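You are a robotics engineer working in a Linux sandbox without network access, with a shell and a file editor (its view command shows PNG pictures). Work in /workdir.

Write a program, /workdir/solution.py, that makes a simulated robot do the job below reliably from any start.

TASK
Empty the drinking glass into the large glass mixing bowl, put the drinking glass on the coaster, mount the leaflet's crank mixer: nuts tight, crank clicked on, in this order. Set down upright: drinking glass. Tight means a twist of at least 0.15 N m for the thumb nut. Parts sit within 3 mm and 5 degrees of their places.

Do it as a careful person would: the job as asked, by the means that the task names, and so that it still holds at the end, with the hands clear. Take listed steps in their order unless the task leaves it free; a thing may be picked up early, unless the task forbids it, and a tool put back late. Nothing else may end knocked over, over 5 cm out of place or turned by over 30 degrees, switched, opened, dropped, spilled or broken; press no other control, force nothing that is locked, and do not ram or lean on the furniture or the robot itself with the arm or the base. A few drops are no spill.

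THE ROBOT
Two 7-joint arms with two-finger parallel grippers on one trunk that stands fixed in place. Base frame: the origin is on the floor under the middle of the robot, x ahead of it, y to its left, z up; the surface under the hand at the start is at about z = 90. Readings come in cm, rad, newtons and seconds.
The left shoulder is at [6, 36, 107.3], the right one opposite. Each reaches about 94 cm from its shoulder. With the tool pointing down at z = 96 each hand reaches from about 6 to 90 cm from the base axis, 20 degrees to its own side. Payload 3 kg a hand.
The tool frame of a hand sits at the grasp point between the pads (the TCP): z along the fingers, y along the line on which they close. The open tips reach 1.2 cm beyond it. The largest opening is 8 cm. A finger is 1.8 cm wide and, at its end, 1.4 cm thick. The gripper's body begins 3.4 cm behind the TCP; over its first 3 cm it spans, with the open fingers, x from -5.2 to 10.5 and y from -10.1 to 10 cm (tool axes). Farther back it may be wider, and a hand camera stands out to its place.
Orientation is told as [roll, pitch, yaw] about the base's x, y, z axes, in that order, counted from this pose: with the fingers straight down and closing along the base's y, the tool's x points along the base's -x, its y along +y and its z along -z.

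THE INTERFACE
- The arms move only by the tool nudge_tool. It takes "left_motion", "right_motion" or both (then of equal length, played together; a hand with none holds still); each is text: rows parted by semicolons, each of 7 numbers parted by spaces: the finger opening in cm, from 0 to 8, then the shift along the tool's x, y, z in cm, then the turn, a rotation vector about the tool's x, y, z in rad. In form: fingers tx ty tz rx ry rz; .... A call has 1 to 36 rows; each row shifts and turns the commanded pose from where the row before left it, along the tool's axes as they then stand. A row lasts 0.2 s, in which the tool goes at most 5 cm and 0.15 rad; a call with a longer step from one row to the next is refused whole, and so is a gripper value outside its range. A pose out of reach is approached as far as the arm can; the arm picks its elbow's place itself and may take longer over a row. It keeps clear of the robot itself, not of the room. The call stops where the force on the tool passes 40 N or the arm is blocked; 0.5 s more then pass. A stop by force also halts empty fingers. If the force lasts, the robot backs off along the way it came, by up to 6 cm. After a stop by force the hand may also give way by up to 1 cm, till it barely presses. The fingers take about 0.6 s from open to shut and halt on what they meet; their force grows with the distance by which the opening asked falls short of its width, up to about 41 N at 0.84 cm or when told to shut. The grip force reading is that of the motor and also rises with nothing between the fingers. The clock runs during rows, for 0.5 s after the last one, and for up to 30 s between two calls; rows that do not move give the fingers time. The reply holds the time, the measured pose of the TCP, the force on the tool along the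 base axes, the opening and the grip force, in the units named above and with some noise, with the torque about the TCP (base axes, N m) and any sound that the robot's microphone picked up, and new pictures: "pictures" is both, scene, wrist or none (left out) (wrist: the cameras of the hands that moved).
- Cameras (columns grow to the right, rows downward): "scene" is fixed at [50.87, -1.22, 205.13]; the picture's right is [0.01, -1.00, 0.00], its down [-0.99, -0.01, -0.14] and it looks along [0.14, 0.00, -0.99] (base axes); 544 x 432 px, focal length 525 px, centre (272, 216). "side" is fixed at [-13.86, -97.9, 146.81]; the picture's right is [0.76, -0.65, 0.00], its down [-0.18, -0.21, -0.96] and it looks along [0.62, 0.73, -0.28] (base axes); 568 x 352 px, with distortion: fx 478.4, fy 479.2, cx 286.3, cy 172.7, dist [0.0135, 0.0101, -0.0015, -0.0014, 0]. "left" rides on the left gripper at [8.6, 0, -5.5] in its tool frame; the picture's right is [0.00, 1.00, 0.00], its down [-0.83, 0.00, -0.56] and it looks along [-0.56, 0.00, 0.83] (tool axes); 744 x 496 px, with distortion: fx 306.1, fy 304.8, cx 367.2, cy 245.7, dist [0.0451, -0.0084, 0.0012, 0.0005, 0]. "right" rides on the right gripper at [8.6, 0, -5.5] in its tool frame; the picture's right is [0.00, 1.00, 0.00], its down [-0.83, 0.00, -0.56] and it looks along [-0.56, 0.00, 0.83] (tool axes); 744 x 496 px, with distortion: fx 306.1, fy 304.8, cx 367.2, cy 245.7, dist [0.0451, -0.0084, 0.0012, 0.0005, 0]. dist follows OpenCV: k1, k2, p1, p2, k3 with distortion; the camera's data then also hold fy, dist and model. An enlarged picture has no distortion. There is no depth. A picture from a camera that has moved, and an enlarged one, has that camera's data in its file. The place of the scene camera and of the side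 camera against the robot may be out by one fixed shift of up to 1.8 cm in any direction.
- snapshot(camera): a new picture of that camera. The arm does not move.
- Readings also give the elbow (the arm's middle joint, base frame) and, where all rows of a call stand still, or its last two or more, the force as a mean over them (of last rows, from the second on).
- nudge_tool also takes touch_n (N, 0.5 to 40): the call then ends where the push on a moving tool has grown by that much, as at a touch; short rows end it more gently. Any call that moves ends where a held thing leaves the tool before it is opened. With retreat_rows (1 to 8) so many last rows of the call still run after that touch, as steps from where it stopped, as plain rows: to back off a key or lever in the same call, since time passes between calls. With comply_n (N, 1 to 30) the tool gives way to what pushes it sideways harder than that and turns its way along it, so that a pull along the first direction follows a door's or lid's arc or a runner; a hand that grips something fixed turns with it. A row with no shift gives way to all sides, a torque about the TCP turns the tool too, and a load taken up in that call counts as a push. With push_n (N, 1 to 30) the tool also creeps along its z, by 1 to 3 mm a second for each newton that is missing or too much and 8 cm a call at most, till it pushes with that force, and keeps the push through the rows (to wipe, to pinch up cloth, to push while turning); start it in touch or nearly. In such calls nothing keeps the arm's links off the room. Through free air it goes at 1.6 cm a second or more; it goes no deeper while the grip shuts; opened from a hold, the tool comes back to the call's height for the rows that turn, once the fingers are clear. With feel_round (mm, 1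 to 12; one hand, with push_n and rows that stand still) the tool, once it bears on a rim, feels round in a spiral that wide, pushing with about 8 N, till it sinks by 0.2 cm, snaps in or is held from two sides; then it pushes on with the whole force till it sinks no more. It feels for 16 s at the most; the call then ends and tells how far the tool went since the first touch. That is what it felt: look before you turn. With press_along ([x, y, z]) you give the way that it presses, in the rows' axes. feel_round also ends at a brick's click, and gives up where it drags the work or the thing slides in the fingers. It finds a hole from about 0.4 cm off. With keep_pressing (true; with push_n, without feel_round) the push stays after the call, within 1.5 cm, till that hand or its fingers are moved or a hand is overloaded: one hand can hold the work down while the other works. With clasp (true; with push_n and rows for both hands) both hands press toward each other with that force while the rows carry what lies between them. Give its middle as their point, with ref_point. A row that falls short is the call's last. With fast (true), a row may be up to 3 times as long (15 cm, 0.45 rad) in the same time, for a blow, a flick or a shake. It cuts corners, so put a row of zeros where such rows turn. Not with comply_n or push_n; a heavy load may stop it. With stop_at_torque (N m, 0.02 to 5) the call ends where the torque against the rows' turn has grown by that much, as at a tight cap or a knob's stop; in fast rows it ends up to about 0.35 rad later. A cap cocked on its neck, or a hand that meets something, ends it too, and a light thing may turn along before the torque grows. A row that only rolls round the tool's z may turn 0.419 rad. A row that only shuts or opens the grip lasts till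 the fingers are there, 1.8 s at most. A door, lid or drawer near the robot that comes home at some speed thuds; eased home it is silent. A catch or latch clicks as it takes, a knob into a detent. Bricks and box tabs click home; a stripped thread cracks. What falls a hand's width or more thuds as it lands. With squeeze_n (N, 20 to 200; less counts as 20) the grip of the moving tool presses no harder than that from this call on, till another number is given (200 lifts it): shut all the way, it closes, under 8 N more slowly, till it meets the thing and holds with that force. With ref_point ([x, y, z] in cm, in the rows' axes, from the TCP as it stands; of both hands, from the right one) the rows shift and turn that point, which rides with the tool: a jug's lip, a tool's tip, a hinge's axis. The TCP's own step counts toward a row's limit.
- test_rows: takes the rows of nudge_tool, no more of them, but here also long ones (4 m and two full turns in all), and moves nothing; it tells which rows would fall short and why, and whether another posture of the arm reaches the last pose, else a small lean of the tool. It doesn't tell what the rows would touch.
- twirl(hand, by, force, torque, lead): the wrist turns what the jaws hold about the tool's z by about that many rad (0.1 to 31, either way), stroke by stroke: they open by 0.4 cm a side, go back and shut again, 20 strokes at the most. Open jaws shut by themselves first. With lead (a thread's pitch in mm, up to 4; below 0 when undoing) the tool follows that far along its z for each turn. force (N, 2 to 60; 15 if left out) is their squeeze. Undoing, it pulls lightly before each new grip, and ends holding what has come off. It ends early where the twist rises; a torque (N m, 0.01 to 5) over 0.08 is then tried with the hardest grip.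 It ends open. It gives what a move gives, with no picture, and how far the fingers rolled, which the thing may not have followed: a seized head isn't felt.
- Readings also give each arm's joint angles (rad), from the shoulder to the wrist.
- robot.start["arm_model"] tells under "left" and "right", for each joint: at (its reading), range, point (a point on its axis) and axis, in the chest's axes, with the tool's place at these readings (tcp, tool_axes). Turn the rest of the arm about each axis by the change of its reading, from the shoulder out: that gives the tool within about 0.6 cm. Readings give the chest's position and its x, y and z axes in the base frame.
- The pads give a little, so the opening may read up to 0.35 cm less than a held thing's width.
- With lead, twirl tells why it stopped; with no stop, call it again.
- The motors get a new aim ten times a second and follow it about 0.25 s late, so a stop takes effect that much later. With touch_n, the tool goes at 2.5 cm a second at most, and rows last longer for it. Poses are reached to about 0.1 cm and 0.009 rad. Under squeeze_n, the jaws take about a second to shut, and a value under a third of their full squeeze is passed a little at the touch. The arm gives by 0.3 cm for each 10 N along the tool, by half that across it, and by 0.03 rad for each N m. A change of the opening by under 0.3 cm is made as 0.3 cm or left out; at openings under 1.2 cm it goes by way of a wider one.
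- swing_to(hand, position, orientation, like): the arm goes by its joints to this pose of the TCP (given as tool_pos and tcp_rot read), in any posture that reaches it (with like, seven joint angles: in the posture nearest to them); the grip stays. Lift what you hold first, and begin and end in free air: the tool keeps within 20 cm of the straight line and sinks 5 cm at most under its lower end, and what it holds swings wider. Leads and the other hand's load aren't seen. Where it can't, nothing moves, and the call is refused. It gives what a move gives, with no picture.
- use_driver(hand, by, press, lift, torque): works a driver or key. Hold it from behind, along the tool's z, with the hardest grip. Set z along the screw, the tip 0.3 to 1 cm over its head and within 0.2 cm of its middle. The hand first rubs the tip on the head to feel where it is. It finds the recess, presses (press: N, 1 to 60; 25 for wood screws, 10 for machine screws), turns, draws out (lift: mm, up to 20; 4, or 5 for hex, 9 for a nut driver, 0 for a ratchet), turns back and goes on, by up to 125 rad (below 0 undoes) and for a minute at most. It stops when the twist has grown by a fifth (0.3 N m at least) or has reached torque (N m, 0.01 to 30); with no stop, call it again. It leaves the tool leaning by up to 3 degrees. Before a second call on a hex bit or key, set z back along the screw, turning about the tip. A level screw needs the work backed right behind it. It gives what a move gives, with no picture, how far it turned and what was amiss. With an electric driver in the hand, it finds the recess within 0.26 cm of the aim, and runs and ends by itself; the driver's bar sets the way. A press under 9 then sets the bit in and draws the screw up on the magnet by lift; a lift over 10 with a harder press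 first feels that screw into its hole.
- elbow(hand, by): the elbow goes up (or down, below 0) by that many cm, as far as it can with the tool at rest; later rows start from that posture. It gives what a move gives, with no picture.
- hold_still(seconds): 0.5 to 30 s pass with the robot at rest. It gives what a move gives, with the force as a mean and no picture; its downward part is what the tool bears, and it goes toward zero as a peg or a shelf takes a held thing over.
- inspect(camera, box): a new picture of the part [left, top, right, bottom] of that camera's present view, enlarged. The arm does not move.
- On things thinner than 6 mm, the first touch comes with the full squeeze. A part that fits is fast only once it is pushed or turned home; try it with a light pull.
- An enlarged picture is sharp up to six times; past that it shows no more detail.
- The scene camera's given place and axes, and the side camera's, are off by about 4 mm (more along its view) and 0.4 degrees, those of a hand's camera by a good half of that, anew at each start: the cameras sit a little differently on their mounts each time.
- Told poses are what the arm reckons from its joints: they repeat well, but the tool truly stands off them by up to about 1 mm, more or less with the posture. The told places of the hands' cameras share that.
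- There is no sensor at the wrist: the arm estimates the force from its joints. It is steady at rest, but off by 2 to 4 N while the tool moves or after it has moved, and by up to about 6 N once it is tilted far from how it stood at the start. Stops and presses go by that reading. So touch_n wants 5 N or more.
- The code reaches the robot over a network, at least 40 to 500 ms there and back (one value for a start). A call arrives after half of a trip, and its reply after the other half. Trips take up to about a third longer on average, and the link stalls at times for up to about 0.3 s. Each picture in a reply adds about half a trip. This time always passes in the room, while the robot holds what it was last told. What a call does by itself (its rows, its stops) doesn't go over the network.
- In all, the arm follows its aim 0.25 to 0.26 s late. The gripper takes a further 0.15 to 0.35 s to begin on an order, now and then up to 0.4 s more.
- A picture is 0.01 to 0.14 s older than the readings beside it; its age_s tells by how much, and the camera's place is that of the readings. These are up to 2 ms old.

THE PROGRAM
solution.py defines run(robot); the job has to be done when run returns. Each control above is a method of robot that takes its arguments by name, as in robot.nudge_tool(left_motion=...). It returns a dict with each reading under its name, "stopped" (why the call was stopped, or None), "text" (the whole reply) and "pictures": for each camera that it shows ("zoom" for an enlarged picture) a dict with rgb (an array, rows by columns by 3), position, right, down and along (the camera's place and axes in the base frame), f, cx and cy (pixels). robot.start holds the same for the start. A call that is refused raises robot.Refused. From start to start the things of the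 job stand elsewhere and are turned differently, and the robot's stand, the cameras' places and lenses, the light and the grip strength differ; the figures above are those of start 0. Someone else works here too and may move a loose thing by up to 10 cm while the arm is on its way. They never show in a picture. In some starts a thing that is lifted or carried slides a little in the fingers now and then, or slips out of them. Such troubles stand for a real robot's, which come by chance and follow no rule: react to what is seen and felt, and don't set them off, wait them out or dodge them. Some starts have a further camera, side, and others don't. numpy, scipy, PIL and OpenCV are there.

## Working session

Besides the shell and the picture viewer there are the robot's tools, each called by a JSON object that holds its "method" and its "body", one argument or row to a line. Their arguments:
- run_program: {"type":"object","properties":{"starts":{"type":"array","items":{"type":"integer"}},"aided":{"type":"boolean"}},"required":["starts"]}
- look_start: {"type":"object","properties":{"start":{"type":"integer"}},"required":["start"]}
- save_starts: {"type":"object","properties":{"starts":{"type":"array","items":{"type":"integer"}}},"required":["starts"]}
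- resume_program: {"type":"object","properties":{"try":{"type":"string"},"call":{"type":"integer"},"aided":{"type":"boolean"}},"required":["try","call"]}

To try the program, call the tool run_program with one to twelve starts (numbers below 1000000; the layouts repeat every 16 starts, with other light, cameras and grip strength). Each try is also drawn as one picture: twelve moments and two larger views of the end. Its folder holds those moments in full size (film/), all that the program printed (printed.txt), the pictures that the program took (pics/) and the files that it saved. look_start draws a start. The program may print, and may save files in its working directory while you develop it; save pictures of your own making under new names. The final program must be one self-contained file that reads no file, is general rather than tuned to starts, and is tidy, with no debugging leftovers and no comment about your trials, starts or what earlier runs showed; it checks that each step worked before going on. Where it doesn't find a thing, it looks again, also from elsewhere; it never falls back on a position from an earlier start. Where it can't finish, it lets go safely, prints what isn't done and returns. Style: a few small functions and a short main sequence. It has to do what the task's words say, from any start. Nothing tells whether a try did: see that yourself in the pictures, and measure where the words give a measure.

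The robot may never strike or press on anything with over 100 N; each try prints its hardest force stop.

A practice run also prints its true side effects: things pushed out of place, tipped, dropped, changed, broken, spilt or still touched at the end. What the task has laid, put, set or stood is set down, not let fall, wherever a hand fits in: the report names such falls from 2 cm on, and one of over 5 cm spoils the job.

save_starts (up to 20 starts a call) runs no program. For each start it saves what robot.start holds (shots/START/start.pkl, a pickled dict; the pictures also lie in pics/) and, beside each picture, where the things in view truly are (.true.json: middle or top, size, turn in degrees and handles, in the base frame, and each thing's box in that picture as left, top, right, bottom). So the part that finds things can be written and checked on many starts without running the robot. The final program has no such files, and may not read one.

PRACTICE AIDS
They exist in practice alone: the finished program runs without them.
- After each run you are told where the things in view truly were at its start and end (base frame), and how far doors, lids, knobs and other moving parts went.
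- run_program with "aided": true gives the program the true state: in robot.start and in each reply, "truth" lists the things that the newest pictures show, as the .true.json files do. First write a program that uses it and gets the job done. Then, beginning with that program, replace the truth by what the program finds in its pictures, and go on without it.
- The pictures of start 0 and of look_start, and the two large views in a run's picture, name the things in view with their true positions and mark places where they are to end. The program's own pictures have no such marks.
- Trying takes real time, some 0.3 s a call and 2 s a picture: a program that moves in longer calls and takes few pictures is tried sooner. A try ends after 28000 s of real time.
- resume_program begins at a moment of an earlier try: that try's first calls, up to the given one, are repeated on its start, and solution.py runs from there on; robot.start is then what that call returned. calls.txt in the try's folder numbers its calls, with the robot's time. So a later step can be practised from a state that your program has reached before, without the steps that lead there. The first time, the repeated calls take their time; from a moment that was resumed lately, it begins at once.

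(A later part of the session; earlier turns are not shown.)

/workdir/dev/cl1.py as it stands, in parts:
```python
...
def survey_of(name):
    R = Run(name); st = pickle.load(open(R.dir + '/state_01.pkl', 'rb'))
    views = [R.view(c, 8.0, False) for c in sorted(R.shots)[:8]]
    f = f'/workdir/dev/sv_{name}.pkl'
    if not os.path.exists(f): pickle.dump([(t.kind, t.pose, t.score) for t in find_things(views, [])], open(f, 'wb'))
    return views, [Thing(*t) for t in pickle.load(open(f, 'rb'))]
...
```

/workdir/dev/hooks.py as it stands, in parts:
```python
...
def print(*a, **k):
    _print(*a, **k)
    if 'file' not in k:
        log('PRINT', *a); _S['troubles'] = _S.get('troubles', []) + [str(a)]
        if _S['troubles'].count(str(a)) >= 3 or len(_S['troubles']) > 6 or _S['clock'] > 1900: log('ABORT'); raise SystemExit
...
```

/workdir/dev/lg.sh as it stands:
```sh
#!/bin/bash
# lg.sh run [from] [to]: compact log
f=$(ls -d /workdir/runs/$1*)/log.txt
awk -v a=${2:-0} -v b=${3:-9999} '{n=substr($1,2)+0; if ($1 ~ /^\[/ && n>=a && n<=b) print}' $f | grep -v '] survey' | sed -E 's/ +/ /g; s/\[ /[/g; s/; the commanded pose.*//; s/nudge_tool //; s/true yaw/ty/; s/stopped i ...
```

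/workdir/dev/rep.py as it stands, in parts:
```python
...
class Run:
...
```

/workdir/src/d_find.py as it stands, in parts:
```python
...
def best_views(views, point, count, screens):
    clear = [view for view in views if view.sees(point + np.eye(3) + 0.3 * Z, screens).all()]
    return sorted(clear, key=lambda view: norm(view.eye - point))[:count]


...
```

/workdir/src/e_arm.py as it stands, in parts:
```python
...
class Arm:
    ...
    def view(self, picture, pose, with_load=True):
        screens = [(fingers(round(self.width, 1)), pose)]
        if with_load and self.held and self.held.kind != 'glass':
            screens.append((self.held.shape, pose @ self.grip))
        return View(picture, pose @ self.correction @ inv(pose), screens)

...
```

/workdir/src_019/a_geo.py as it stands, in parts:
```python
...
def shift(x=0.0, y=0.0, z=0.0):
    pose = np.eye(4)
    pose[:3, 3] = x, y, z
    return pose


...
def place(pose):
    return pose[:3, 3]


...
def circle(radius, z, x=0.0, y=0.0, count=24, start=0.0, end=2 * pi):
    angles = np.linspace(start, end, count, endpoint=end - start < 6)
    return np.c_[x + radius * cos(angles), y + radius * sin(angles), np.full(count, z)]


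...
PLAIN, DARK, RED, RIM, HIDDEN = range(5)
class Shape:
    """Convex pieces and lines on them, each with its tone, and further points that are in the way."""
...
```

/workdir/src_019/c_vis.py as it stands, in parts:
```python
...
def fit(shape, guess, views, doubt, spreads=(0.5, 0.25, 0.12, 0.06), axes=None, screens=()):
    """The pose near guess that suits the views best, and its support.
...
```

```bash
cd /workdir && W=200 dev/lg.sh 022_start21 205 272 | cut -c1-190; echo; W=200 dev/lg.sh 022_start21 377 430 | cut -c1-190; echo; W=200 dev/lg.sh 022_start22 205 260 | cut -c1-190; echo;  W=200 dev/lg.sh 022_start21 538 742 | grep -v "  held" | cut -c1-170
```

```text
[206] lower gearbox on bridge [53.48 -0.95 104.14] lean 0 yaw 90
[208] held gearbox [0.58, 0.64, 0.67] 0.67 slid 0.08 w 4.04 at [49.95 -1. 107.62] yaw 89.9 tilt 0.2 ERR [-0.05 0.1 0.02] ty 90.0 tilt 0
[210] held gearbox [0.65, 0.65, 0.66] 0.66 slid 0.03 w 4.04 at [56.92 -0.96 107.59] yaw 89.8 tilt 0.1 ERR [-0.08 0.04 0.09] ty 90.0 tilt 0
[212] held gearbox [0.66, 0.66, 0.67] 0.67 slid 0.06 w 4.04 at [53.52 -0.92 107.59] yaw 90.0 tilt 0.2 ERR [-0.08 0.08 -0.01] ty 90.0 tilt 0
[212] meas bridge [0.8] n3 moved 0.30 at [53.33 -0.78 101.65] yaw 90.0 tilt 0.0 ERR [-0.07 0.12 -0.05] ty 90.0 tilt 0
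[217] held gearbox [0.62, 0.62, 0.62] 0.62 slid 0.03 w 4.04 at [53.33 -0.76 104.31] yaw 89.9 tilt 0.0 ERR [-0.07 0.14 0.01] ty 90.0 tilt 0
[217] lowered True off [0.01 0.02 -0.07] dist 0.07 q [1.87 0.87 -1.54 1.85 0.89 1.36 1.68]
[220] meas gearbox [0.66] n1 moved 0.11 at [53.27 -0.77 104.38] yaw 90.2 tilt 0.0 ERR [-0.13 0.13 0.08] ty 90.0 tilt 0
[220] put done
[220] ==== step 7 mount nut clock 426.4 real 1065
[224] swing left
[225] planned in 0 s
[225] approach nut right w 2.65 use 2 [53.19 -26.6 92.25] lean 0 yaw 0 None
[228] meas nut [0.73] n1 moved 0.04 at [53.17 -26.64 91.6 ] yaw 0.0 tilt 0.0 ERR [0.07 -0.04 0. ] ty -92.0 tilt 0
[231] meas nut [0.78] n2 moved 0.00 at [53.17 -26.64 91.6 ] yaw 0.0 tilt 0.0 ERR [0.07 -0.04 0. ] ty -92.0 tilt 0
[232] at [53.15 -26.66 92.27] lean 0 yaw -0 q [0.13 0.04 0.07 2.45 -0.01 0.65 0.2 ]
[234] meas nut [0.68] n1 moved 0.03 at [53.2 -26.67 91.6 ] yaw 0.0 tilt 0.0 ERR [0.1 -0.07 0. ] ty -92.0 tilt 0
[234] closed 2.63 29.3
[236] held nut [0.78, 0.79, 0.78] 0.79 slid 0.01 w 2.63 at [53.24 -26.73 109.53] yaw 0.0 tilt 0.0 ERR [0.14 -0.03 0.03] ty -92.0 tilt 0
[238] lower nut on bridge [53.27 -8.97 104.52] lean 0 yaw -0
[240] held nut [0.77, 0.78, 0.79] 0.79 slid 0.02 w 2.63 at [53.32 -5.55 105.99] yaw 0.0 tilt 0.0 ERR [0.12 -0.05 -0.01] ty -92.0 tilt 0
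[242] held nut [0.79, 0.79, 0.79] 0.79 slid 0.01 w 2.63 at [53.4 -12.42 106.09] yaw -0.1 tilt 0.1 ERR [0.1 -0.02 -0.01] ty -93.0 tilt 0
[244] held nut [0.79, 0.79, 0.79] 0.79 slid 0.01 w 2.63 at [53.28 -9.02 106. ] yaw 0.0 tilt 0.1 ERR [0.08 -0.02 -0. ] ty -92.0 tilt 0
[244] meas bridge [0.76] n3 moved 0.25 at [53.51 -0.87 101.65] yaw 89.8 tilt 0.0 ERR [0.11 0.03 0.05] ty 90.0 tilt 0
[248] right [53.46, -9.11, 104.53] F [-1.2, -2.0, -1.6] op 2.63 ["r 15: TOUCH
[249] held nut [0.73, 0.77, 0.77] 0.77 slid 0.06 w 2.63 at [53.53 -9.11 103.8 ] yaw -0.5 tilt 0.1 ERR [0.13 -0.01 0. ] ty -93.0 tilt 0
[249] lowered True off [0.05 -0.04 -0.03] dist 0.07 q [0.26 0.02 0.26 2.11 -0.01 1.01 0.53]
[252] meas nut [0.7] n1 moved 0.05 at [53.51 -9.12 103.83] yaw -0.2 tilt 0.0 ERR [0.11 -0.02 0.03] ty -93.0 tilt 0
[252] put done
[252] ==== step 8 screw clock 479.4 real 1167
[255] approach gearbox left w 4.8 use 1 [53.55 6.63 101.73] lean 25 yaw -90 None
[258] meas gearbox [0.55, 0.49, 0.54, 0.54, 0.55, 0.55, 0.55] n1 moved 0.31 at [53.39 -1.09 104.38] yaw 90.2 tilt 0.0 ERR [-0.01 -0.19 0.08] ty 90.0 tilt 0
[261] meas gearbox [0.58, 0.58, 0.58, 0.58, 0.58, 0.58, 0.58] n2 moved 0.10 at [53.38 -1. 104.38] yaw 90.2 tilt 0.0 ERR [-0.02 -0.1 0.08] ty 90.0 tilt 0
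[262] at [53.28 6.51 101.74] lean 25 yaw -90 q [0.74 0.02 -0.26 2.25 0.59 0.75 -1.5 ]
[264] meas gearbox [0.58, 0.58, 0.57, 0.52, 0.57, 0.56, 0.56] n1 moved 0.45 at [53.51 -0.99 104.38] yaw 91.8 tilt 0.0 ERR [0.21 -0.09 0.08] ty 90.0 tilt 0
[264] closed 4.78 28.6
[265] approach nut right w 2.65 use 2 [53.76 -9.18 104.48] lean 0 yaw 2 None
[268] meas nut [0.7] n1 moved 0.28 at [53.48 -9.12 103.83] yaw 1.8 tilt 0.0 ERR [0.08 -0.02 0.03] ty -93.0 tilt 0
[270] right [53.51, -9.13, 108.44] F [-0.1, -1.6, -1.4] op 3.94 ["r 6: TOUCH
[270] TROUBLE in approach the hand met something on its way to the nut [0.7]
[270] nuts [((103.03), False), ((90.8), False)] height -0.00 [[53.4, -19.6, 91.6], [53.4, -9.1, 103.8]]
[270] PRINT the hand met something on its way to the nut
[270] LETGO

[377] meas gearbox [0.6, 0.6, 0.6, 0.6, 0.6, 0.6, 0.6] n2 moved 0.61 at [53.41 -0.93 104.38] yaw 90.6 tilt 0.0 ERR [0.11 -0.03 0.08] ty 91.0 tilt 0
[377] nuts [((102.43), np.True_), ((90.8), False)] height 0.00 [[53.4, -19.6, 91.6], [53.4, -9.1, 103.2]]
[377] ==== step 9 mount nut 2 clock 713.9 real 1667
[382] planned in 1 s
[382] approach nut right w 2.65 use 2 [53.45 -19.62 92.49] lean 10 yaw 60 None
[385] meas nut [0.67] n1 moved 0.05 at [53.49 -19.58 91.6 ] yaw -0.1 tilt 0.0 ERR [0.09 0.02 0. ] ty -92.0 tilt 0
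[387] right [53.42, -19.78, 93.54] F [-0.6, -2.6, 2.8] op 3.97 ["r 17: TOUCH
[388] meas nut [0.71] n2 moved 0.02 at [53.51 -19.58 91.6 ] yaw -0.1 tilt 0.0 ERR [0.11 0.02 0. ] ty -92.0 tilt 0
[389] right [53.41, -19.8, 93.52] F [-2.3, -3.1, 3.0] op 3.96 ["r 3: TOUCH
[389] TROUBLE in approach the hand does not get round the nut [0.71]
[389] PRINT the hand does not get round the nut
[389] LETGO
[425] planned in 0 s
[425] approach nut right w 2.65 use 2 [53.58 -19.66 92.49] lean 10 yaw 135 None
[428] meas nut [0.73] n1 moved 0.07 at [53.47 -19.52 91.6 ] yaw -0.1 tilt 0.0 ERR [0.07 0.08 0. ] ty -92.0 tilt 0

[205] held gearbox [0.63, 0.64, 0.69] 0.69 slid 0.04 w 4.03 at [70.02 -5.11 107.51] yaw -90.1 tilt 0.2 ERR [0.02 -0.11 0.01] ty -90.0 tilt 0
[205] meas bridge [0.86] n2 moved 0.12 at [70.02 -4.96 101.65] yaw -90.1 tilt 0.0 ERR [0.02 -0.06 -0.05] ty -90.0 tilt 0
[209] left [69.88, -5.02, 104.07] F [1.8, 0.8, -1.0] op 4.03 ["r 23: TOUCH
[210] held gearbox [0.65, 0.65, 0.66] 0.66 slid 0.02 w 4.03 at [69.97 -5.03 104.34] yaw -89.9 tilt 0.0 ERR [0.07 -0.03 0.04] ty -90.0 tilt 0
[210] lowered True off [-0.05 -0.07 -0.04] dist 0.12 q [0.39 0.78 0.31 1. -0.22 1.38 -0.91]
[213] meas gearbox [0.7] n1 moved 0.12 at [69.97 -4.99 104.38] yaw -89.8 tilt 0.0 ERR [0.07 0.01 0.08] ty -90.0 tilt 0
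[213] put done
[213] ==== step 7 mount nut clock 414.3 real 1060
[216] planned in 1 s
[216] approach nut right w 2.65 use 2 [53.16 -28.01 92.25] lean 0 yaw -20 None
[219] meas nut [0.75] n1 moved 0.13 at [53.11 -28.12 91.6 ] yaw 0.0 tilt 0.0 ERR [0.11 -0.12 0. ] ty -97.0 tilt 0
[219] TROUBLE in approach the nut cannot be taken as planned [0.75]
[219] PRINT the nut cannot be taken as planned
[219] LETGO
[253] planned in 0 s
[253] approach nut right w 2.65 use 2 [53.11 -28.12 92.25] lean 0 yaw -40 None
[256] meas nut [0.74] n1 moved 0.10 at [53.02 -28.17 91.6 ] yaw 0.0 tilt 0.0 ERR [0.02 -0.17 0. ] ty -97.0 tilt 0
[259] meas nut [0.78] n2 moved 0.02 at [53.03 -28.18 91.6 ] yaw 0.0 tilt 0.0 ERR [0.03 -0.18 0. ] ty -97.0 tilt 0
[260] at [53.03 -28.21 92.3 ] lean 0 yaw -40 q [0.13 0.03 0.03 2.46 -0.01 0.65 0.87]

[538] meas gearbox [0.58, 0.58, 0.58, 0.58, 0.58, 0.41, 0.58] n2 moved 0.43 at [53.61 -0.85 104.38] yaw 89.9 tilt 0.0 ERR [0.11 -0.05 0.08] ty 90.0 tilt 0
[538] nuts [((102.43), np.True_), ((102.46), np.True_)] height 0.03 [[53.5, 7.4, 103.2], [53.5, -9.0, 103.2]]
[538] ==== step 11 centre clock 988.1 real 2300
[544] meas bowl [0.89] n1 moved 0.30 at [53.33 -0.85 95.15] yaw -0.2 tilt 0.0 ERR [0.13 -0.05 -0.05] ty 0.0 tilt 0
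[544] meas gearbox [0.64] n1 moved 0.07 at [53.65 -0.87 104.38] yaw 90.0 tilt 0.0 ERR [0.15 -0.07 0.08] ty 90.0 tilt 0
[545] approach gearbox right w 4 use 2 [53.65 -0.87 104.13] lean 0 yaw -90 None
[548] meas gearbox [0.63] n1 moved 0.16 at [53.52 -0.84 104.38] yaw 89.9 tilt 0.0 ERR [0.02 -0.04 0.08] ty 90.0 tilt 0
[551] meas gearbox [0.66] n2 moved 0.09 at [53.54 -0.89 104.38] yaw 90.0 tilt 0.0 ERR [0.04 -0.09 0.08] ty 90.0 tilt 0
[552] at [53.58 -0.88 104.15] lean 0 yaw -90 q [1.54 0.27 -0.97 1.94 0.24 1.07 2.04]
[554] meas gearbox [0.66] n1 moved 0.05 at [53.56 -0.91 104.38] yaw 89.9 tilt 0.0 ERR [0.06 -0.11 0.08] ty 90.0 tilt 0
[554] closed 4.06 28.9
[561] meas bowl [0.92] n1 moved 0.28 at [53.32 -0.84 95.15] yaw -0.2 tilt 0.0 ERR [0.12 -0.04 -0.05] ty 0.0 tilt 0
[561] meas gearbox [0.57, 0.59, 0.58, 0.57, 0.57, 0.57, 0.58] n1 moved 0.09 at [53.3 -0.89 104.38] yaw 89.9 tilt 0.0 ERR [0.1 0.01 0.08] ty 90.0 tilt 0
[561] ==== step 12 mount crank clock 1028.1 real 2372
[565] swing right
[571] planned in 11 s
[571] approach crank right w 1.9 use 1 [57.62 -23.71 92.51] lean 16 yaw -92 None
[574] meas crank [0.76] n1 moved 0.34 at [59.1 -20.66 91.95] yaw 87.9 tilt 87.7 ERR [-0. 0.04 -0.05] ty 88.0 tilt 82
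[577] meas crank [0.8] n2 moved 0.12 at [59.11 -20.66 91.99] yaw 88.0 tilt 86.6 ERR [0.01 0.04 -0.01] ty 88.0 tilt 82
[578] at [57.61 -23.59 92.65] lean 12 yaw -91 q [-0.05 0.13 0.26 2.35 0.28 0.58 1.57]
[580] meas crank [0.78] n1 moved 0.15 at [59.15 -20.67 91.97] yaw 87.3 tilt 87.8 ERR [0.05 0.03 -0.03] ty 88.0 tilt 87
[580] closed 1.87 28.6
[582] held crank [0.77, 0.8, 0.81] 0.81 slid 0.09 w 1.87 at [59.13 -20.66 109.94] yaw 87.3 tilt 87.9 ERR [0.03 0.04 0.04] ty 88.0 tilt 87
[589] test left hand would fall short: row 9, 10, 11, 12, 13 (row 9: the arm would meet the other arm; short by 6.8 cm and 1.274 rad; no clear posture reaches th
[590] test left hand would fall short: row 9, 10, 11, 12, 13 (row 9: the arm would meet the other arm; short by 1.9 cm and 1.361 rad; no clear posture reaches th
[592] lower crank on table [41.9 -21.48 91.81] lean 12 yaw -1
[594] held crank [0.62, 0.63, 0.73] 0.73 slid 0.20 w 1.87 at [39.11 -20.02 93.04] yaw 177.7 tilt 88.9 ERR [0.11 -0.02 -0.06] ty 178.0 tilt 87
[598] right [41.82, -21.49, 91.9] F [-1.7, -0.4, 2.0] op 1.87 ["r 13: TOUCH
[599] held crank [0.73, 0.73, 0.74] 0.74 slid 0.01 w 1.87 at [39.01 -19.97 91.15] yaw 177.2 tilt 88.0 ERR [0.11 -0.07 -0.05] ty 178.0 tilt 86
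[599] lowered True off [0.02 0.01 -0.05] dist 0.06 q [0.16 -0.14 0.18 2.65 0.22 0.8 0.21]
[602] meas crank [0.59, 0.61, 0.59, 0.58, 0.61, 0.6, 0.59, 0.19, 0.25] n1 moved 0.18 at [38.95 -20.1 91.14] yaw 176.6 tilt 87.8 ERR [0.05 0. -0.06] ty 177.0 tilt 82
[602] put done
[607] test left hand would fall short: row 10, 13 (row 10: the arm would meet the other arm; short by 5.1 cm and 0.0 rad; no clear posture reaches the last pose 
[608] test left hand would fall short: row 10, 11, 12, 13 (row 10: the arm would meet the other arm; short by 8.4 cm and 0.0 rad; no clear posture reaches the la
[609] planned in 5 s
[609] approach crank right w 2.35 use 1 [36.26 -18.67 91.68] lean 4 yaw 87 None
[612] meas crank [0.61, 0.59, 0.6, 0.6, 0.5, 0.61, 0.59, 0.31, 0.3] n1 moved 0.22 at [38.98 -19.97 91.19] yaw 177.4 tilt 86.1 ERR [0.08 0.13 -0.01] ty 177.0 tilt 82
[615] meas crank [0.68] n2 moved 0.15 at [38.98 -19.97 91.15] yaw 177.5 tilt 84.4 ERR [0.08 0.13 -0.05] ty 177.0 tilt 82
[616] at [36.27 -18.62 91.83] lean 6 yaw 88 q [0.65 -0.35 -0.16 2.92 0.05 0.48 -1.08]
[618] meas crank [0.67] n1 moved 0.11 at [39.07 -20. 91.17] yaw 177.5 tilt 83.5 ERR [0.07 0.1 -0.03] ty 177.0 tilt 82
[618] closed 2.29 28.8
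[620] held crank [0.66, 0.66, 0.66] 0.66 slid 0.01 w 2.29 at [39.08 -20.07 110.05] yaw 177.4 tilt 83.5 ERR [0.08 0.13 -0.05] ty 177.0 tilt 82
[623] test left hand would fall short: row 2, 3, 4, 5, 6, 7, 8, 9, 10, 11, 12, 13 (row 2: the arm would meet the other arm; short by 1.7 cm and 0.035 rad; no cle
[624] test left hand would fall short: row 2, 3, 4, 5, 6, 7, 8, 9, 10, 11, 12, 13 (row 2: the arm would meet the other arm; short by 1.7 cm and 0.035 rad; no cle
[625] test left hand would fall short: row 2, 3, 4, 5, 6, 7, 8, 9 (row 2: the arm would meet the other arm; short by 1.7 cm and 0.035 rad; another posture of the
[626] test left hand would fall short: row 2, 3, 4, 5, 6, 7, 8, 9, 10, 11, 12, 13 (row 2: the arm would meet the other arm; short by 1.7 cm and 0.035 rad; anothe
[627] test left hand would fall short: row 2, 3, 4, 5, 6, 7, 8, 9, 10, 11, 12, 13 (row 2: the arm would meet the other arm; short by 1.7 cm and 0.035 rad; no cle
[628] test left hand would fall short: row 2, 3, 4, 5, 6, 7, 8, 9 (row 2: the arm would meet the other arm; short by 1.7 cm and 0.035 rad; another posture of the
[629] test left hand would fall short: row 2, 3, 4, 5, 6, 7, 8, 9, 10, 11, 12, 13 (row 2: the arm would meet the other arm; short by 1.7 cm and 0.035 rad; anothe
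[630] test left hand would fall short: row 2, 3, 4, 5, 6, 7, 8, 9, 10, 11, 12, 13 (row 2: the arm would meet the other arm; short by 1.7 cm and 0.035 rad; anothe
[631] test left hand would fall short: row 2, 3, 4, 5, 6, 7, 8, 9, 10, 11, 12, 13, 14 (row 2: the arm would meet the other arm; short by 1.7 cm and 0.035 rad; an
[632] test left hand would fall short: row 2, 3, 4, 5, 6, 7, 8, 9, 10, 11, 12, 13, 14 (row 2: the arm would meet the other arm; short by 1.7 cm and 0.035 rad; an
[635] test left hand would fall short: row 9, 10, 11, 12, 13 (row 9: the arm would meet the other arm; short by 2.0 cm and 1.536 rad; no clear posture reaches th
[636] test left hand would fall short: row 9, 10, 11, 12, 13 (row 9: the arm would meet the other arm; short by 8.0 cm and 1.553 rad; no clear posture reaches th
[638] lower crank on table [31.85 -12.17 91.92] lean 6 yaw 118
[640] held crank [0.63, 0.63, 0.65] 0.65 slid 0.01 w 2.29 at [35.03 -12.05 93.22] yaw -152.7 tilt 83.5 ERR [0.03 0.15 -0.08] ty -153.0 tilt 82
[644] right [31.86, -12.21, 91.81] F [-1.1, -0.7, -0.1] op 2.29 ["r 14: TOUCH
[645] held crank [0.66, 0.66, 0.7] 0.7 slid 0.01 w 2.29 at [35. -12.02 91.15] yaw -152.6 tilt 83.1 ERR [-0. 0.18 -0.05] ty -153.0 tilt 82
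[645] lowered True off [0.02 -0.03 -0.13] dist 0.14 q [0.86 -0.33 -0.15 2.9 0.12 0.52 -1.44]
[648] meas crank [0.6, 0.6, 0.59, 0.29, 0.6, 0.59, 0.59, 0.21, 0.25] n1 moved 0.22 at [35.05 -12.04 91.14] yaw -153.6 tilt 84.9 ERR [0.05 0.16 -0.06] ty -153.0 tilt 82
[648] put done
[651] test left hand would fall short: row 10, 13 (row 10: the arm would meet the other arm; short by 5.2 cm and 0.0 rad; no clear posture reaches the last pose 
[652] test left hand would fall short: row 10, 11, 12, 13 (row 10: the arm would meet the other arm; short by 9.3 cm and 0.0 rad; no clear posture reaches the la
[654] planned in 1 s
[654] approach crank left w 2.35 use 1 [31.91 -11.95 91.73] lean 18 yaw -64 None
[657] meas crank [0.67] n1 moved 0.46 at [35.05 -12.4 91.21] yaw -153.1 tilt 82.1 ERR [0.05 -0.2 0.01] ty -153.0 tilt 82
[660] meas crank [0.67] n2 moved 0.13 at [34.97 -12.36 91.24] yaw -153.7 tilt 82.0 ERR [-0.03 -0.16 0.04] ty -153.0 tilt 82
[661] at [31.81 -12.25 91.85] lean 16 yaw -65 q [0.55 0.18 0.5 2.4 -0.39 0.34 0.26]
[663] meas crank [0.67] n1 moved 0.13 at [35. -12.43 91.23] yaw -153.2 tilt 82.7 ERR [0. -0.23 0.03] ty -153.0 tilt 82
[663] closed 2.3 28.5
[665] held crank [0.7, 0.72, 0.74] 0.74 slid 0.02 w 2.3 at [34.92 -12.54 109.86] yaw -153.2 tilt 82.5 ERR [0.02 -0.24 -0.04] ty -153.0 tilt 82
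[666] test left hand would fall short: row 4, 7 (row 4: the arm would meet the other arm; short by 5.1 cm and 0.0 rad; no clear posture reaches the last pose fro
[669] lower crank on table [36.35 16.8 93.98] lean 67 yaw -122
[671] held crank [0.58, 0.64, 0.67] 0.67 slid 0.13 w 2.3 at [39.06 16.04 94.22] yaw 150.1 tilt 0.2 ERR [-0.04 -0.06 -0.38] ty 150.0 tilt 1
[676] held crank [0.62, 0.63, 0.68] 0.68 slid 0.02 w 2.3 at [39.04 16.02 91.95] yaw 149.7 tilt 0.1 ERR [-0.06 0.02 -0.35] ty 150.0 tilt 1
[676] lowered True off [0.04 0. -0.35] dist 0.36 q [0.45 0.08 0.57 2.56 -0.98 1.49 -0.45]
[679] meas crank [0.6, 0.54, 0.54, 0.55, 0.59, 0.59, 0.58, 0.27, 0.32] n1 moved 0.22 at [39.01 15.9 92.18] yaw 148.2 tilt 1.1 ERR [-0.09 -0.1 -0.12] ty 150.0 tilt 0
[679] put done
[683] planned in 0 s
[683] approach crank left w 2.35 use 1 [36.81 17.46 93.69] lean 42 yaw 38 None
[686] meas crank [0.63] n1 moved 0.36 at [39.1 16.13 92.16] yaw 149.2 tilt 1.8 ERR [-0. 0.13 -0.14] ty 150.0 tilt 0
[689] meas crank [0.63] n2 moved 0.05 at [39.11 16.13 92.11] yaw 149.2 tilt 1.9 ERR [0.01 0.13 -0.19] ty 150.0 tilt 0
[690] at [36.92 17.67 93.68] lean 42 yaw 40 q [0.08 -0.07 0.19 2.56 0.62 1.23 0.57]
[692] meas crank [0.56, 0.58, 0.54, 0.59, 0.56, 0.56, 0.56, 0.33, 0.29] n1 moved 0.12 at [39.09 16.22 92.12] yaw 149.6 tilt 2.5 ERR [-0.01 0.12 -0.18] ty 150.0 tilt 0
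[692] closed 2.32 28.9
[694] held crank [0.64, 0.64, 0.64] 0.64 slid 0.01 w 2.32 at [39.08 16.2 111.11] yaw 149.5 tilt 2.6 ERR [-0.02 0.1 -0.19] ty 150.0 tilt 0
[697] lower crank on table [36.84 17.51 93.79] lean 43 yaw 39
[699] held crank [0.65, 0.66, 0.65] 0.66 slid 0.02 w 2.32 at [39.01 16.03 94.21] yaw 149.8 tilt 0.1 ERR [0.01 0.13 -0.19] ty 150.0 tilt 3
[703] left [36.88, 17.53, 93.71] F [1.6, 0.1, -0.7] op 2.32 ["r 14: TOUCH
[704] held crank [0.59, 0.59, 0.59] 0.59 slid 0.01 w 2.32 at [39.05 16.02 92.24] yaw 150.0 tilt 0.4 ERR [0.05 0.12 -0.16] ty 150.0 tilt 3
[704] lowered True off [0.07 0.03 -0.05] dist 0.11 q [0.09 -0.08 0.17 2.57 0.65 1.22 0.54]
[707] meas crank [0.62, 0.59, 0.59, 0.59, 0.61, 0.62, 0.62, 0.57, 0.2] n1 moved 0.16 at [39.02 15.91 92.26] yaw 150.1 tilt 1.4 ERR [0.02 0.11 -0.04] ty 150.0 tilt 0
[707] put done
[710] planned in 0 s
[710] approach crank left w 2.2 use 2 [41.48 14.5 91.4 ] lean 1 yaw -30 None
[713] meas crank [0.62, 0.61, 0.62, 0.61, 0.61, 0.62, 0.61, 0.58, 0.28] n1 moved 0.23 at [39.09 15.73 92.24] yaw 150.3 tilt 1.0 ERR [0.09 -0.07 -0.06] ty 150.0 tilt 0
[716] meas crank [0.65] n2 moved 0.09 at [39.1 15.72 92.19] yaw 150.3 tilt 0.6 ERR [0.1 -0.08 -0.11] ty 150.0 tilt 0
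[717] at [41.57 14.35 91.36] lean 1 yaw -30 q [0.28 -0.1 0.27 2.66 0.06 0.6 -0.02]
[719] meas crank [0.67] n1 moved 0.06 at [39.09 15.73 92.22] yaw 150.2 tilt 0.3 ERR [0.09 -0.07 -0.08] ty 150.0 tilt 0
[719] closed 2.15 28.5
[721] held crank [0.72, 0.73, 0.75] 0.75 slid 0.02 w 2.15 at [39.2 15.7 111.15] yaw 150.2 tilt 0.3 ERR [0.1 -0.1 -0.15] ty 150.0 tilt 0
[723] lower crank on gearbox [53.32 -0.87 107.58] lean 0 yaw -90
[725] held crank [0.6, 0.6, 0.65] 0.65 slid 0.01 w 2.15 at [56.82 1.89 110.1 ] yaw 90.0 tilt 0.2 ERR [0.02 -0.21 -0.1 ] ty 90.0 tilt 0
[727] held crank [0.64, 0.65, 0.65] 0.65 slid 0.01 w 2.15 at [49.76 2.08 110.08] yaw 90.0 tilt 0.2 ERR [-0.04 -0.12 -0.12] ty 90.0 tilt 0
[729] held crank [0.64, 0.65, 0.67] 0.67 slid 0.02 w 2.15 at [53.33 1.88 110.22] yaw 89.9 tilt 0.1 ERR [-0.07 -0.12 -0.08] ty 90.0 tilt 0
[729] meas gearbox [0.68] n3 moved 0.22 at [53.22 -1.06 104.38] yaw 90.1 tilt 0.0 ERR [0.02 -0.16 0.08] ty 90.0 tilt 0
[733] left [53.27, -1.0, 107.73] F [2.0, 0.6, -0.5] op 2.15 ["r 10: TOUCH
[734] held crank [0.65, 0.66, 0.66] 0.66 slid 0.01 w 2.15 at [53.22 1.83 108.58] yaw 90.5 tilt 0.1 ERR [-0.08 -0.07 -0.12] ty 90.0 tilt 0
[734] lowered True off [0.03 0.04 0.16] dist 0.17 q [0.41 0.16 0.28 1.85 -0.05 1.14 -0.87]
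[735] left {'push_n': 20} [53.27, -1.02, 106.77] F [-1.7, 3.1, 18.7] op 2.15 []
[736] left {'push_n': 30} [53.25, -1.03, 106.46] F [-4.0, 4.2, 25.9] op 2.14 ['heard: snap']
[737] left {'push_n': 5} [53.26, -1.04, 106.46] F [-0.9, 1.5, 5.1] op 2.17 []
[739] put done
[739] ==== step 13 withdraw clock 1299.7 real 3177
[739] LETGO
[742] end clock 1306.0 real 3188
```

```bash
cd /workdir && cat dev/mont.py; for s in 16 17 19 20 21 22 25 26; do W=200 dev/lg.sh 022_start$s | grep "meas bowl" | grep -v "moved 0.00" | sed -E "s/^/$s /; s/yaw.*ERR/ERR/; s/ty.*//"; done; python - <<'E'
import cv2, glob, numpy as np
ims = []
for s, c in ((25, 438), (21, 544), (20, 551), (16, 293)):
    f = glob.glob(f'/workdir/runs/022_start{s}/ov_{c}_meas_bowl.jpg')[0]; im = cv2.imread(f)[90:410, 205:535]
    ims.append(cv2.resize(im, None, fx=2.4, fy=2.4, interpolation=cv2.INTER_CUBIC))
cv2.imwrite('/workdir/pics/m.png', np.vstack([np.hstack(ims[:2]), np.hstack(ims[2:])]))
E
```

```text
import sys
sys.path.insert(0, '/workdir/dev')
from lib import *
# mont.py cols scale run/n[mhfr][:c] ... : overlays (or raw pictures) of these calls
cols, k = int(sys.argv[1]), float(sys.argv[2]); ims = []
for a in sys.argv[3:]:
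    if '/' in a: run, a = a.split('/'); d = glob.glob(f'/workdir/runs/{run}')[0]
    a, *crop = a.split(':')
    if a[-1] == 'r': fs = [shots(run)[int(a[:-1])]]
    else: fs = sorted(glob.glob(f'{d}/ov_{int(a.rstrip("mhf")):03d}_{a[-1] if a[-1] in "mhf" else ""}*.jpg'))
    im = cv2.imread(fs[0])
    if crop: im = cv2.resize(im[200:448, 186:558], None, fx=2, fy=2, interpolation=cv2.INTER_CUBIC)
    cv2.putText(im, run[-2:] + '/' + a, (8, 480), 0, .8, (0, 255, 255), 2)
    ims.append(cv2.resize(im, (int(744 * k), int(496 * k)), interpolation=cv2.INTER_AREA))
while len(ims) % cols: ims.append(ims[0] * 0)
cv2.imwrite('/workdir/pics/m.png', np.vstack([np.hstack(ims[i:i + cols]) for i in range(0, len(ims), cols)]))
16 [67] meas bowl [0.35, 0.35, 0.35, 0.36, 0.37, 0.37, 0.35] n1 moved 0.16 at [75.13 -4.88 95.15] ERR [0.13 0.12 -0.05] 
16 [206] meas bowl [0.31, 0.4, 0.31, 0.31, 0.41, 0.41, 0.39] n1 moved 0.34 at [74.84 -5.04 95.15] ERR [-0.16 -0.04 -0.05] 
16 [293] meas bowl [0.39, 0.39, 0.32, 0.32, 0.42, 0.33, 0.39] n1 moved 0.19 at [77.17 -13.82 95.15] ERR [0.27 -0.02 -0.05] 
16 [573] meas bowl [0.38, 0.38, 0.31, 0.31, 0.41, 0.32, 0.39] n1 moved 0.12 at [75.07 -5.73 95.15] ERR [0.27 -0.03 -0.05] 
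17 [68] meas bowl [0.92] n1 moved 0.34 at [59.08 15.16 95.15] ERR [0.08 -0.04 -0.05] 
17 [508] meas bowl [0.44, 0.41, 0.36, 0.44, 0.44, 0.44, 0.35] n1 moved 0.16 at [58.92 15.15 95.15] ERR [-0.08 -0.05 -0.05] 
17 [525] meas bowl [0.44, 0.43, 0.39, 0.43, 0.43, 0.44, 0.39] n1 moved 0.05 at [58.93 15.12 95.15] ERR [-0.07 -0.08 -0.05] 
19 [68] meas bowl [0.38, 0.37, 0.38, 0.39, 0.4, 0.37, 0.38] n1 moved 0.17 at [75.01 5.24 95.15] ERR [0.01 0.24 -0.05] 
19 [118] meas bowl [0.4, 0.39, 0.39, 0.4, 0.41, 0.41, 0.4] n1 moved 0.24 at [74.81 5.1 95.15] ERR [-0.19 0.1 -0.05] 
19 [649] meas bowl [0.43, 0.41, 0.33, 0.43, 0.43, 0.43, 0.34] n1 moved 0.09 at [74.72 5.1 95.15] ERR [-0.28 0.1 -0.05] 
19 [666] meas bowl [0.44, 0.41, 0.34, 0.44, 0.44, 0.44, 0.35] n1 moved 0.04 at [74.73 5.11 95.15] ERR [-0.27 0.11 -0.05] 
20 [68] meas bowl [0.37, 0.35, 0.37, 0.38, 0.38, 0.36, 0.37] n1 moved 0.12 at [70.11 14.96 95.15] ERR [0.11 -0.04 -0.05] 
20 [551] meas bowl [0.34, 0.41, 0.41, 0.42, 0.42, 0.33, 0.33] n1 moved 0.33 at [69.81 15.1 95.15] ERR [-0.19 0.1 -0.05] 
20 [568] meas bowl [0.44, 0.4, 0.34, 0.44, 0.44, 0.44, 0.35] n1 moved 0.04 at [69.82 15.1 95.15] ERR [-0.18 0.1 -0.05] 
21 [66] meas bowl [0.93] n1 moved 0.29 at [53.32 -0.85 95.15] ERR [0.12 -0.05 -0.05] 
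21 [544] meas bowl [0.89] n1 moved 0.30 at [53.33 -0.85 95.15] ERR [0.13 -0.05 -0.05] 
21 [561] meas bowl [0.92] n1 moved 0.28 at [53.32 -0.84 95.15] ERR [0.12 -0.04 -0.05] 
22 [67] meas bowl [0.36, 0.36, 0.36, 0.35, 0.37, 0.35, 0.36] n1 moved 0.07 at [70.08 -5.04 95.15] ERR [0.08 -0.04 -0.05] 
22 [547] meas bowl [0.32, 0.4, 0.32, 0.31, 0.41, 0.32, 0.4] n1 moved 0.34 at [69.76 -5.16 95.15] ERR [-0.24 -0.16 -0.05] 
22 [564] meas bowl [0.43, 0.39, 0.32, 0.42, 0.43, 0.43, 0.32] n1 moved 0.04 at [69.74 -5.17 95.15] ERR [-0.26 -0.17 -0.05] 
25 [68] meas bowl [0.38, 0.38, 0.38, 0.38, 0.39, 0.36, 0.38] n1 moved 0.14 at [65.05 5.15 95.15] ERR [0.05 0.15 -0.05] 
25 [438] meas bowl [0.35, 0.41, 0.35, 0.34, 0.44, 0.44, 0.41] n1 moved 0.35 at [64.73 5.01 95.15] ERR [-0.27 0.01 -0.05] 
25 [455] meas bowl [0.43, 0.4, 0.34, 0.43, 0.43, 0.43, 0.34] n1 moved 0.04 at [64.75 5.01 95.15] ERR [-0.25 0.01 -0.05] 
26 [68] meas bowl [0.92] n1 moved 0.35 at [70.07 4.99 95.15] ERR [0.07 -0.01 -0.05] 
26 [246] meas bowl [0.41, 0.44, 0.41, 0.4, 0.44, 0.44, 0.42] n1 moved 0.15 at [70.13 5.12 95.15] ERR [0.13 0.12 -0.05] 
26 [447] meas bowl [0.43, 0.42, 0.38, 0.38, 0.43, 0.43, 0.38] n1 moved 0.17 at [65.71 -2.55 95.15] ERR [0.01 -0.25 -0.05] 
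26 [706] meas bowl [0.42, 0.42, 0.42, 0.37, 0.43, 0.37, 0.41] n1 moved 0.11 at [70.01 4.76 95.15] ERR [0.21 0.06 -0.05] 
```

View /workdir/pics/m.png

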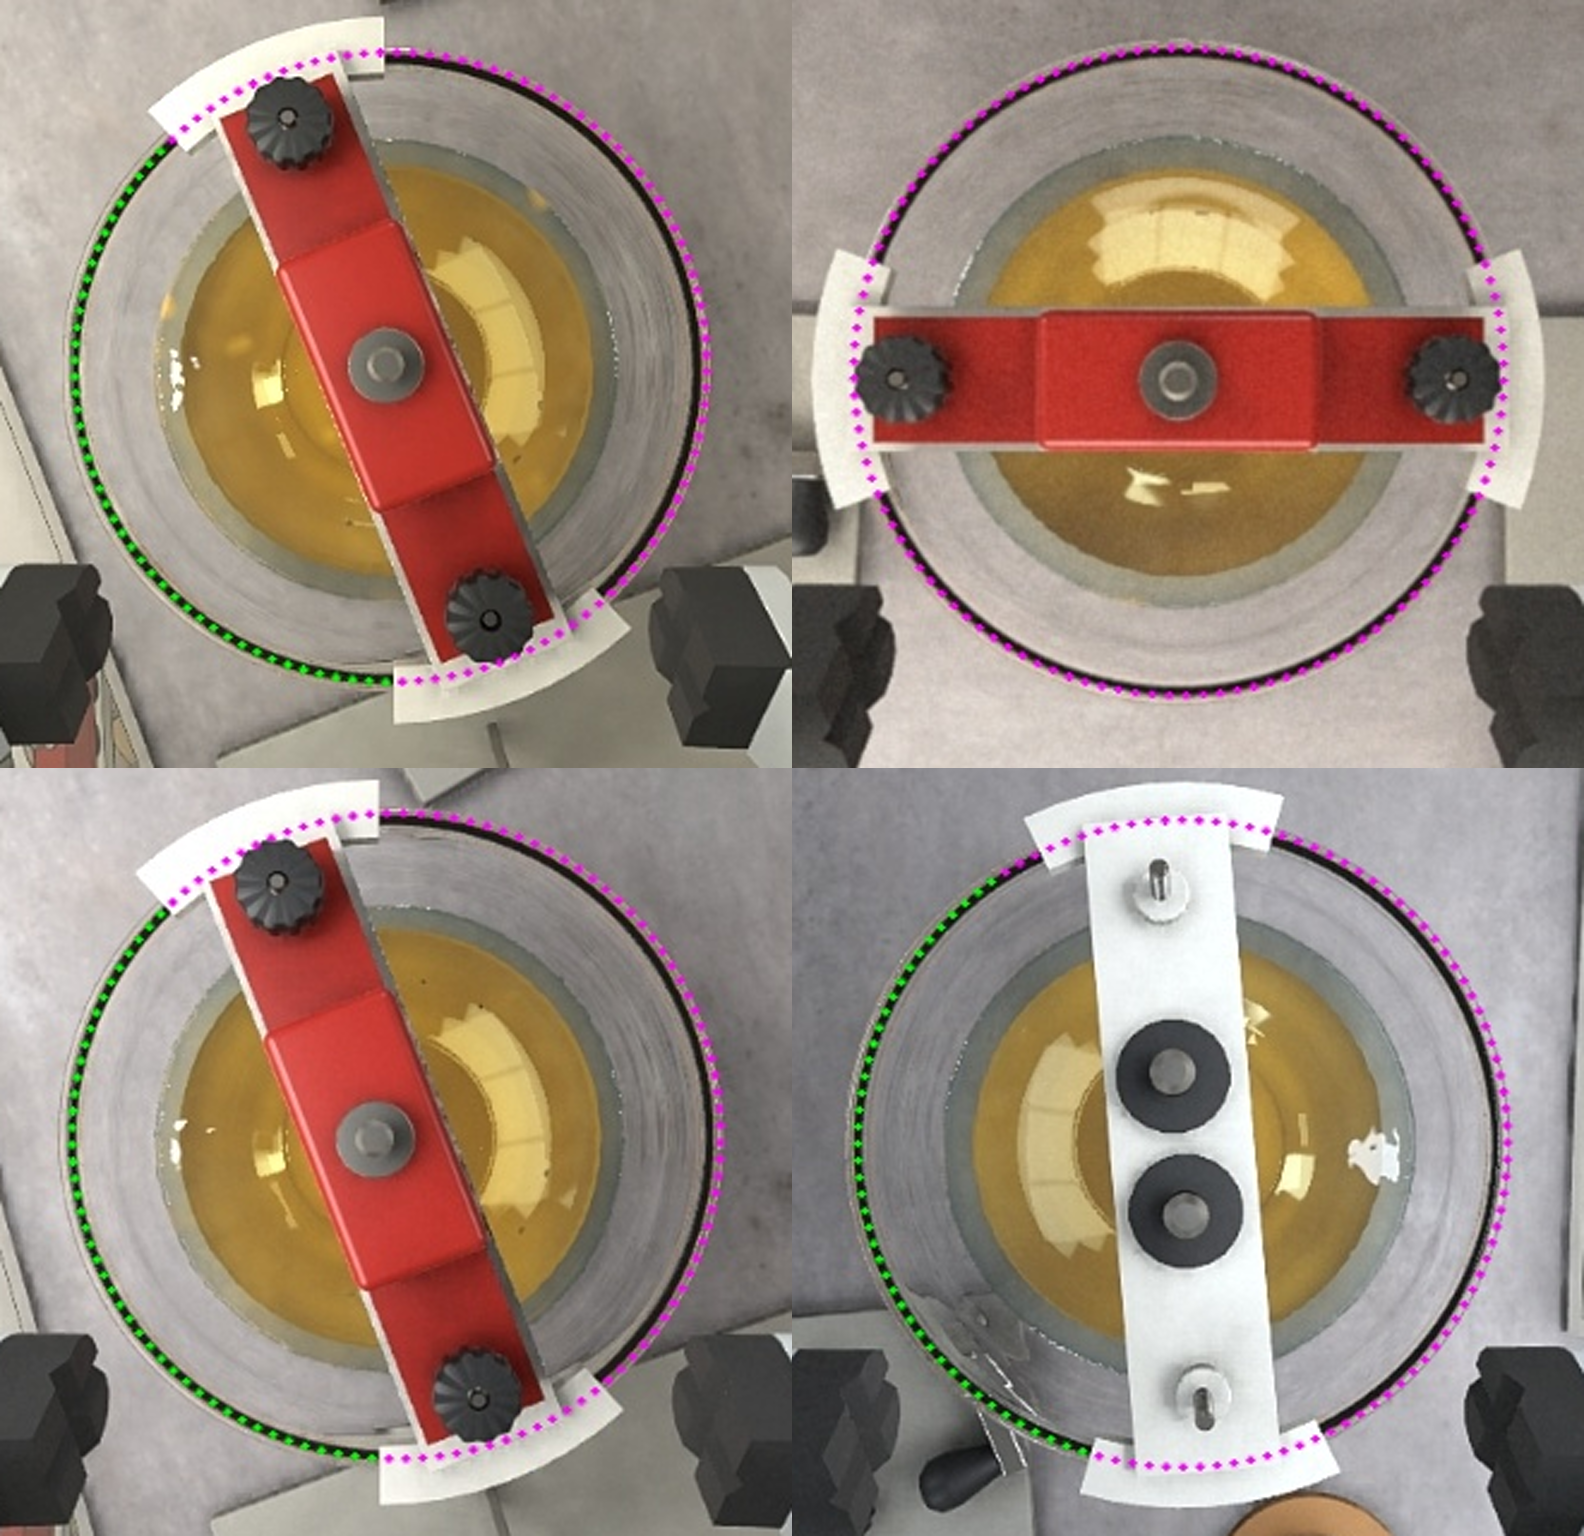

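```bash
cd /workdir && cat > dev/b1.py <<'E'
from cl1 import *
cases = []
for s in (16, 17, 19, 20, 21, 22, 25, 26):
    R = Run(f'022_start{s}')
    for r in R.rec:
        if r['kind'] == 'bowl' and r['how'] == 'meas':
            v = R.view(r['call'], 8.0)
            if v.camera[2, 2] < -.97: cases.append((s, r['call'], v, r['true']))
def ring(r, h): return Shape(lines=[(RIM, circle(r, h, count=120))], bulk=[circle(r, h)])
for rad, dz in ((11.2, .08), (11.1, .08), (11.03, .08), (11.03, .4), (11.1, .4)):
    E = []
    for s, c, v, T in cases:
        for off in ((.3, 0), (-.3, .2)):
            P, sc = fit(ring(rad, 10.15), shift(*off) @ T, [v], [.6, .6, dz, .004, .004, .1]); E.append([*place(P) - place(T), sc])
    E = np.array(E); print(rad, dz, 'mean', E.mean(0), 'sd', E.std(0), 'max', abs(E[:, :2] - E[:, :2].mean(0)).max(0), 'min score', E[:, 3].min())
for rad in (11.2, 11.1, 11.03):
    E = []
    for s in (16, 17, 19, 20, 21, 22, 25, 26):
        views, things = survey_of(f'022_start{s}'); T = next(c[3] for c in cases if c[0] == s)
        near = best_views(views, place(T) + 10.2 * Z, 5, ())
        P, sc = fit(ring(rad, 10.15), T, near, [1.5, 1.5, .15, .003, .003, .2], (.3, .2, .12)); E.append([*place(P) - place(T), sc])
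    E = np.array(E); print('survey', rad, 'mean', E.mean(0), 'sd', E.std(0), 'min score', E[:, 3].min())
E
cd dev && OMP_NUM_THREADS=1 python b1.py
```

```text
11.2 0.08 mean [ 0.008  0.004 -0.034  0.34 ] sd [0.206 0.089 0.042 0.087] max [0.329 0.252] min score 0.256821345064293
11.1 0.08 mean [ 0.024 -0.03  -0.2    0.78 ] sd [0.078 0.094 0.044 0.107] max [0.161 0.229] min score 0.6977040692373063
11.03 0.08 mean [ 0.023 -0.029 -0.05   0.782] sd [0.078 0.095 0.044 0.107] max [0.16 0.23] min score 0.7003906449710637
11.03 0.4 mean [ 0.023 -0.029 -0.054  0.783] sd [0.078 0.095 0.048 0.106] max [0.16 0.23] min score 0.7004043510933247
11.1 0.4 mean [ 0.023 -0.03  -0.217  0.783] sd [0.078 0.094 0.048 0.107] max [0.161 0.23 ] min score 0.700545582936265
survey 11.2 mean [ 0.061  0.021 -0.173  0.46 ] sd [0.059 0.077 0.139 0.069] min score 0.3837952374327662
survey 11.1 mean [-0.014  0.038 -0.145  0.527] sd [0.071 0.066 0.075 0.072] min score 0.43179259039009565
survey 11.03 mean [-0.062  0.016 -0.117  0.49 ] sd [0.076 0.05  0.116 0.039] min score 0.42723730142232463
```

```bash
cd /workdir && W=200 dev/lg.sh 022_start20 239 275 | cut -c1-170; python dev/mont.py 3 0.9 022_start20/123h:c 140h:c 144h:c 022_start20/138m:c 022_start16/269h:c 273h:c
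```

```text
[239] lower beater on bridge [70.11 17.14 103.36] lean 2 yaw -0
[241] held beater [0.44, 0.44, 0.47] 0.47 slid 0.00 w 1.3 at [70.21 17.1 108.12] yaw -0.3 tilt 0.4 ERR [-0.79 0.1 -0.28] ty -92.0 tilt 10
[241] meas bridge [0.74] n1 moved 0.05 at [70.23 14.97 101.65] yaw -90.2 tilt 0.0 ERR [0.03 -0.03 -0.05] ty -90.0 tilt 0
[245] left [70.05, 17.14, 112.7] F [0.2, -2.4, 1.3] op 1.3 ["r 4: TOUCH
[245] lowered False off [-0.07 0.05 9.34] dist 9.35 q [0.66 0.41 -0.48 1.41 0.22 1.39 0.16]
[246] lower beater on bridge [70.12 17.1 103.36] lean 2 yaw -0
[248] held beater [0.44, 0.45, 0.47] 0.47 slid 0.01 w 1.3 at [70.26 17.09 108.21] yaw -0.2 tilt 0.6 ERR [-0.74 0.09 -0.29] ty -92.0 tilt 10
[248] meas bridge [0.74] n1 moved 0.02 at [70.24 14.98 101.65] yaw -90.2 tilt 0.0 ERR [0.04 -0.02 -0.05] ty -90.0 tilt 0
[252] left [70.12, 17.15, 112.67] F [-1.1, -1.1, -0.5] op 1.3 ["r 4: TOUCH
[252] lowered False off [-0. 0.02 9.31] dist 9.32 q [0.65 0.41 -0.47 1.42 0.22 1.39 0.16]
[253] lower beater on bridge [70.13 17.12 103.36] lean 2 yaw -0
[255] held beater [0.45, 0.45, 0.47] 0.47 slid 0.01 w 1.3 at [70.22 17.13 108.11] yaw -0.2 tilt 0.3 ERR [-0.78 0.13 -0.29] ty -92.0 tilt 10
[255] meas bridge [0.74] n1 moved 0.03 at [70.23 15. 101.65] yaw -90.2 tilt 0.0 ERR [0.03 0. -0.05] ty -90.0 tilt 0
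[259] left [70.05, 17.18, 112.67] F [-1.0, -0.9, 0.7] op 1.3 ["r 4: TOUCH
[259] lowered False off [-0.06 0.04 9.32] dist 9.32 q [0.64 0.4 -0.47 1.42 0.21 1.39 0.16]
[260] lower beater on bridge [70.11 17.13 103.35] lean 2 yaw -0
[262] held beater [0.46, 0.46, 0.47] 0.47 slid 0.00 w 1.3 at [70.19 17.1 108.12] yaw -0.2 tilt 0.2 ERR [-0.71 0.1 -0.28] ty -92.0 tilt 10
[262] meas bridge [0.73] n1 moved 0.02 at [70.24 14.99 101.65] yaw -90.2 tilt 0.0 ERR [0.04 -0.01 -0.05] ty -90.0 tilt 0
[266] left [70.11, 17.15, 112.67] F [-0.5, 0.5, 2.1] op 1.3 ["r 4: TOUCH
[266] lowered False off [-0. 0.03 9.32] dist 9.32 q [0.64 0.41 -0.46 1.41 0.21 1.39 0.17]
[267] lower beater on bridge [70.11 17.12 103.35] lean 2 yaw -0
[269] held beater [0.46, 0.47, 0.53] 0.53 slid 0.78 w 1.3 at [70.67 17.08 108.14] yaw -0.2 tilt 4.3 ERR [-0.33 0.08 -0.26] ty -92.0 tilt 10
[269] meas bridge [0.73] n1 moved 0.02 at [70.23 15.01 101.65] yaw -90.2 tilt 0.0 ERR [0.03 0.01 -0.05] ty -90.0 tilt 0
[271] held beater [0.53, 0.53, 0.62] 0.62 slid 0.67 w 1.3 at [70.42 17.07 108.15] yaw 0.2 tilt 3.4 ERR [-0.08 -0.03 -0.15] ty -92.0 tilt 6
[271] meas bridge [0.75] n2 moved 0.02 at [70.23 15.01 101.65] yaw -90.2 tilt 0.0 ERR [0.03 0.01 -0.05] ty -90.0 tilt 0
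[273] held beater [0.63, 0.63, 0.66] 0.66 slid 0.01 w 1.3 at [70.28 17.06 108.19] yaw -0.2 tilt 0.2 ERR [-0.12 -0.04 -0.11] ty -92.0 tilt 3
[273] meas bridge [0.75] n3 moved 0.02 at [70.23 15.01 101.65] yaw -90.2 tilt 0.0 ERR [0.03 0.01 -0.05] ty -90.0 tilt 0
```

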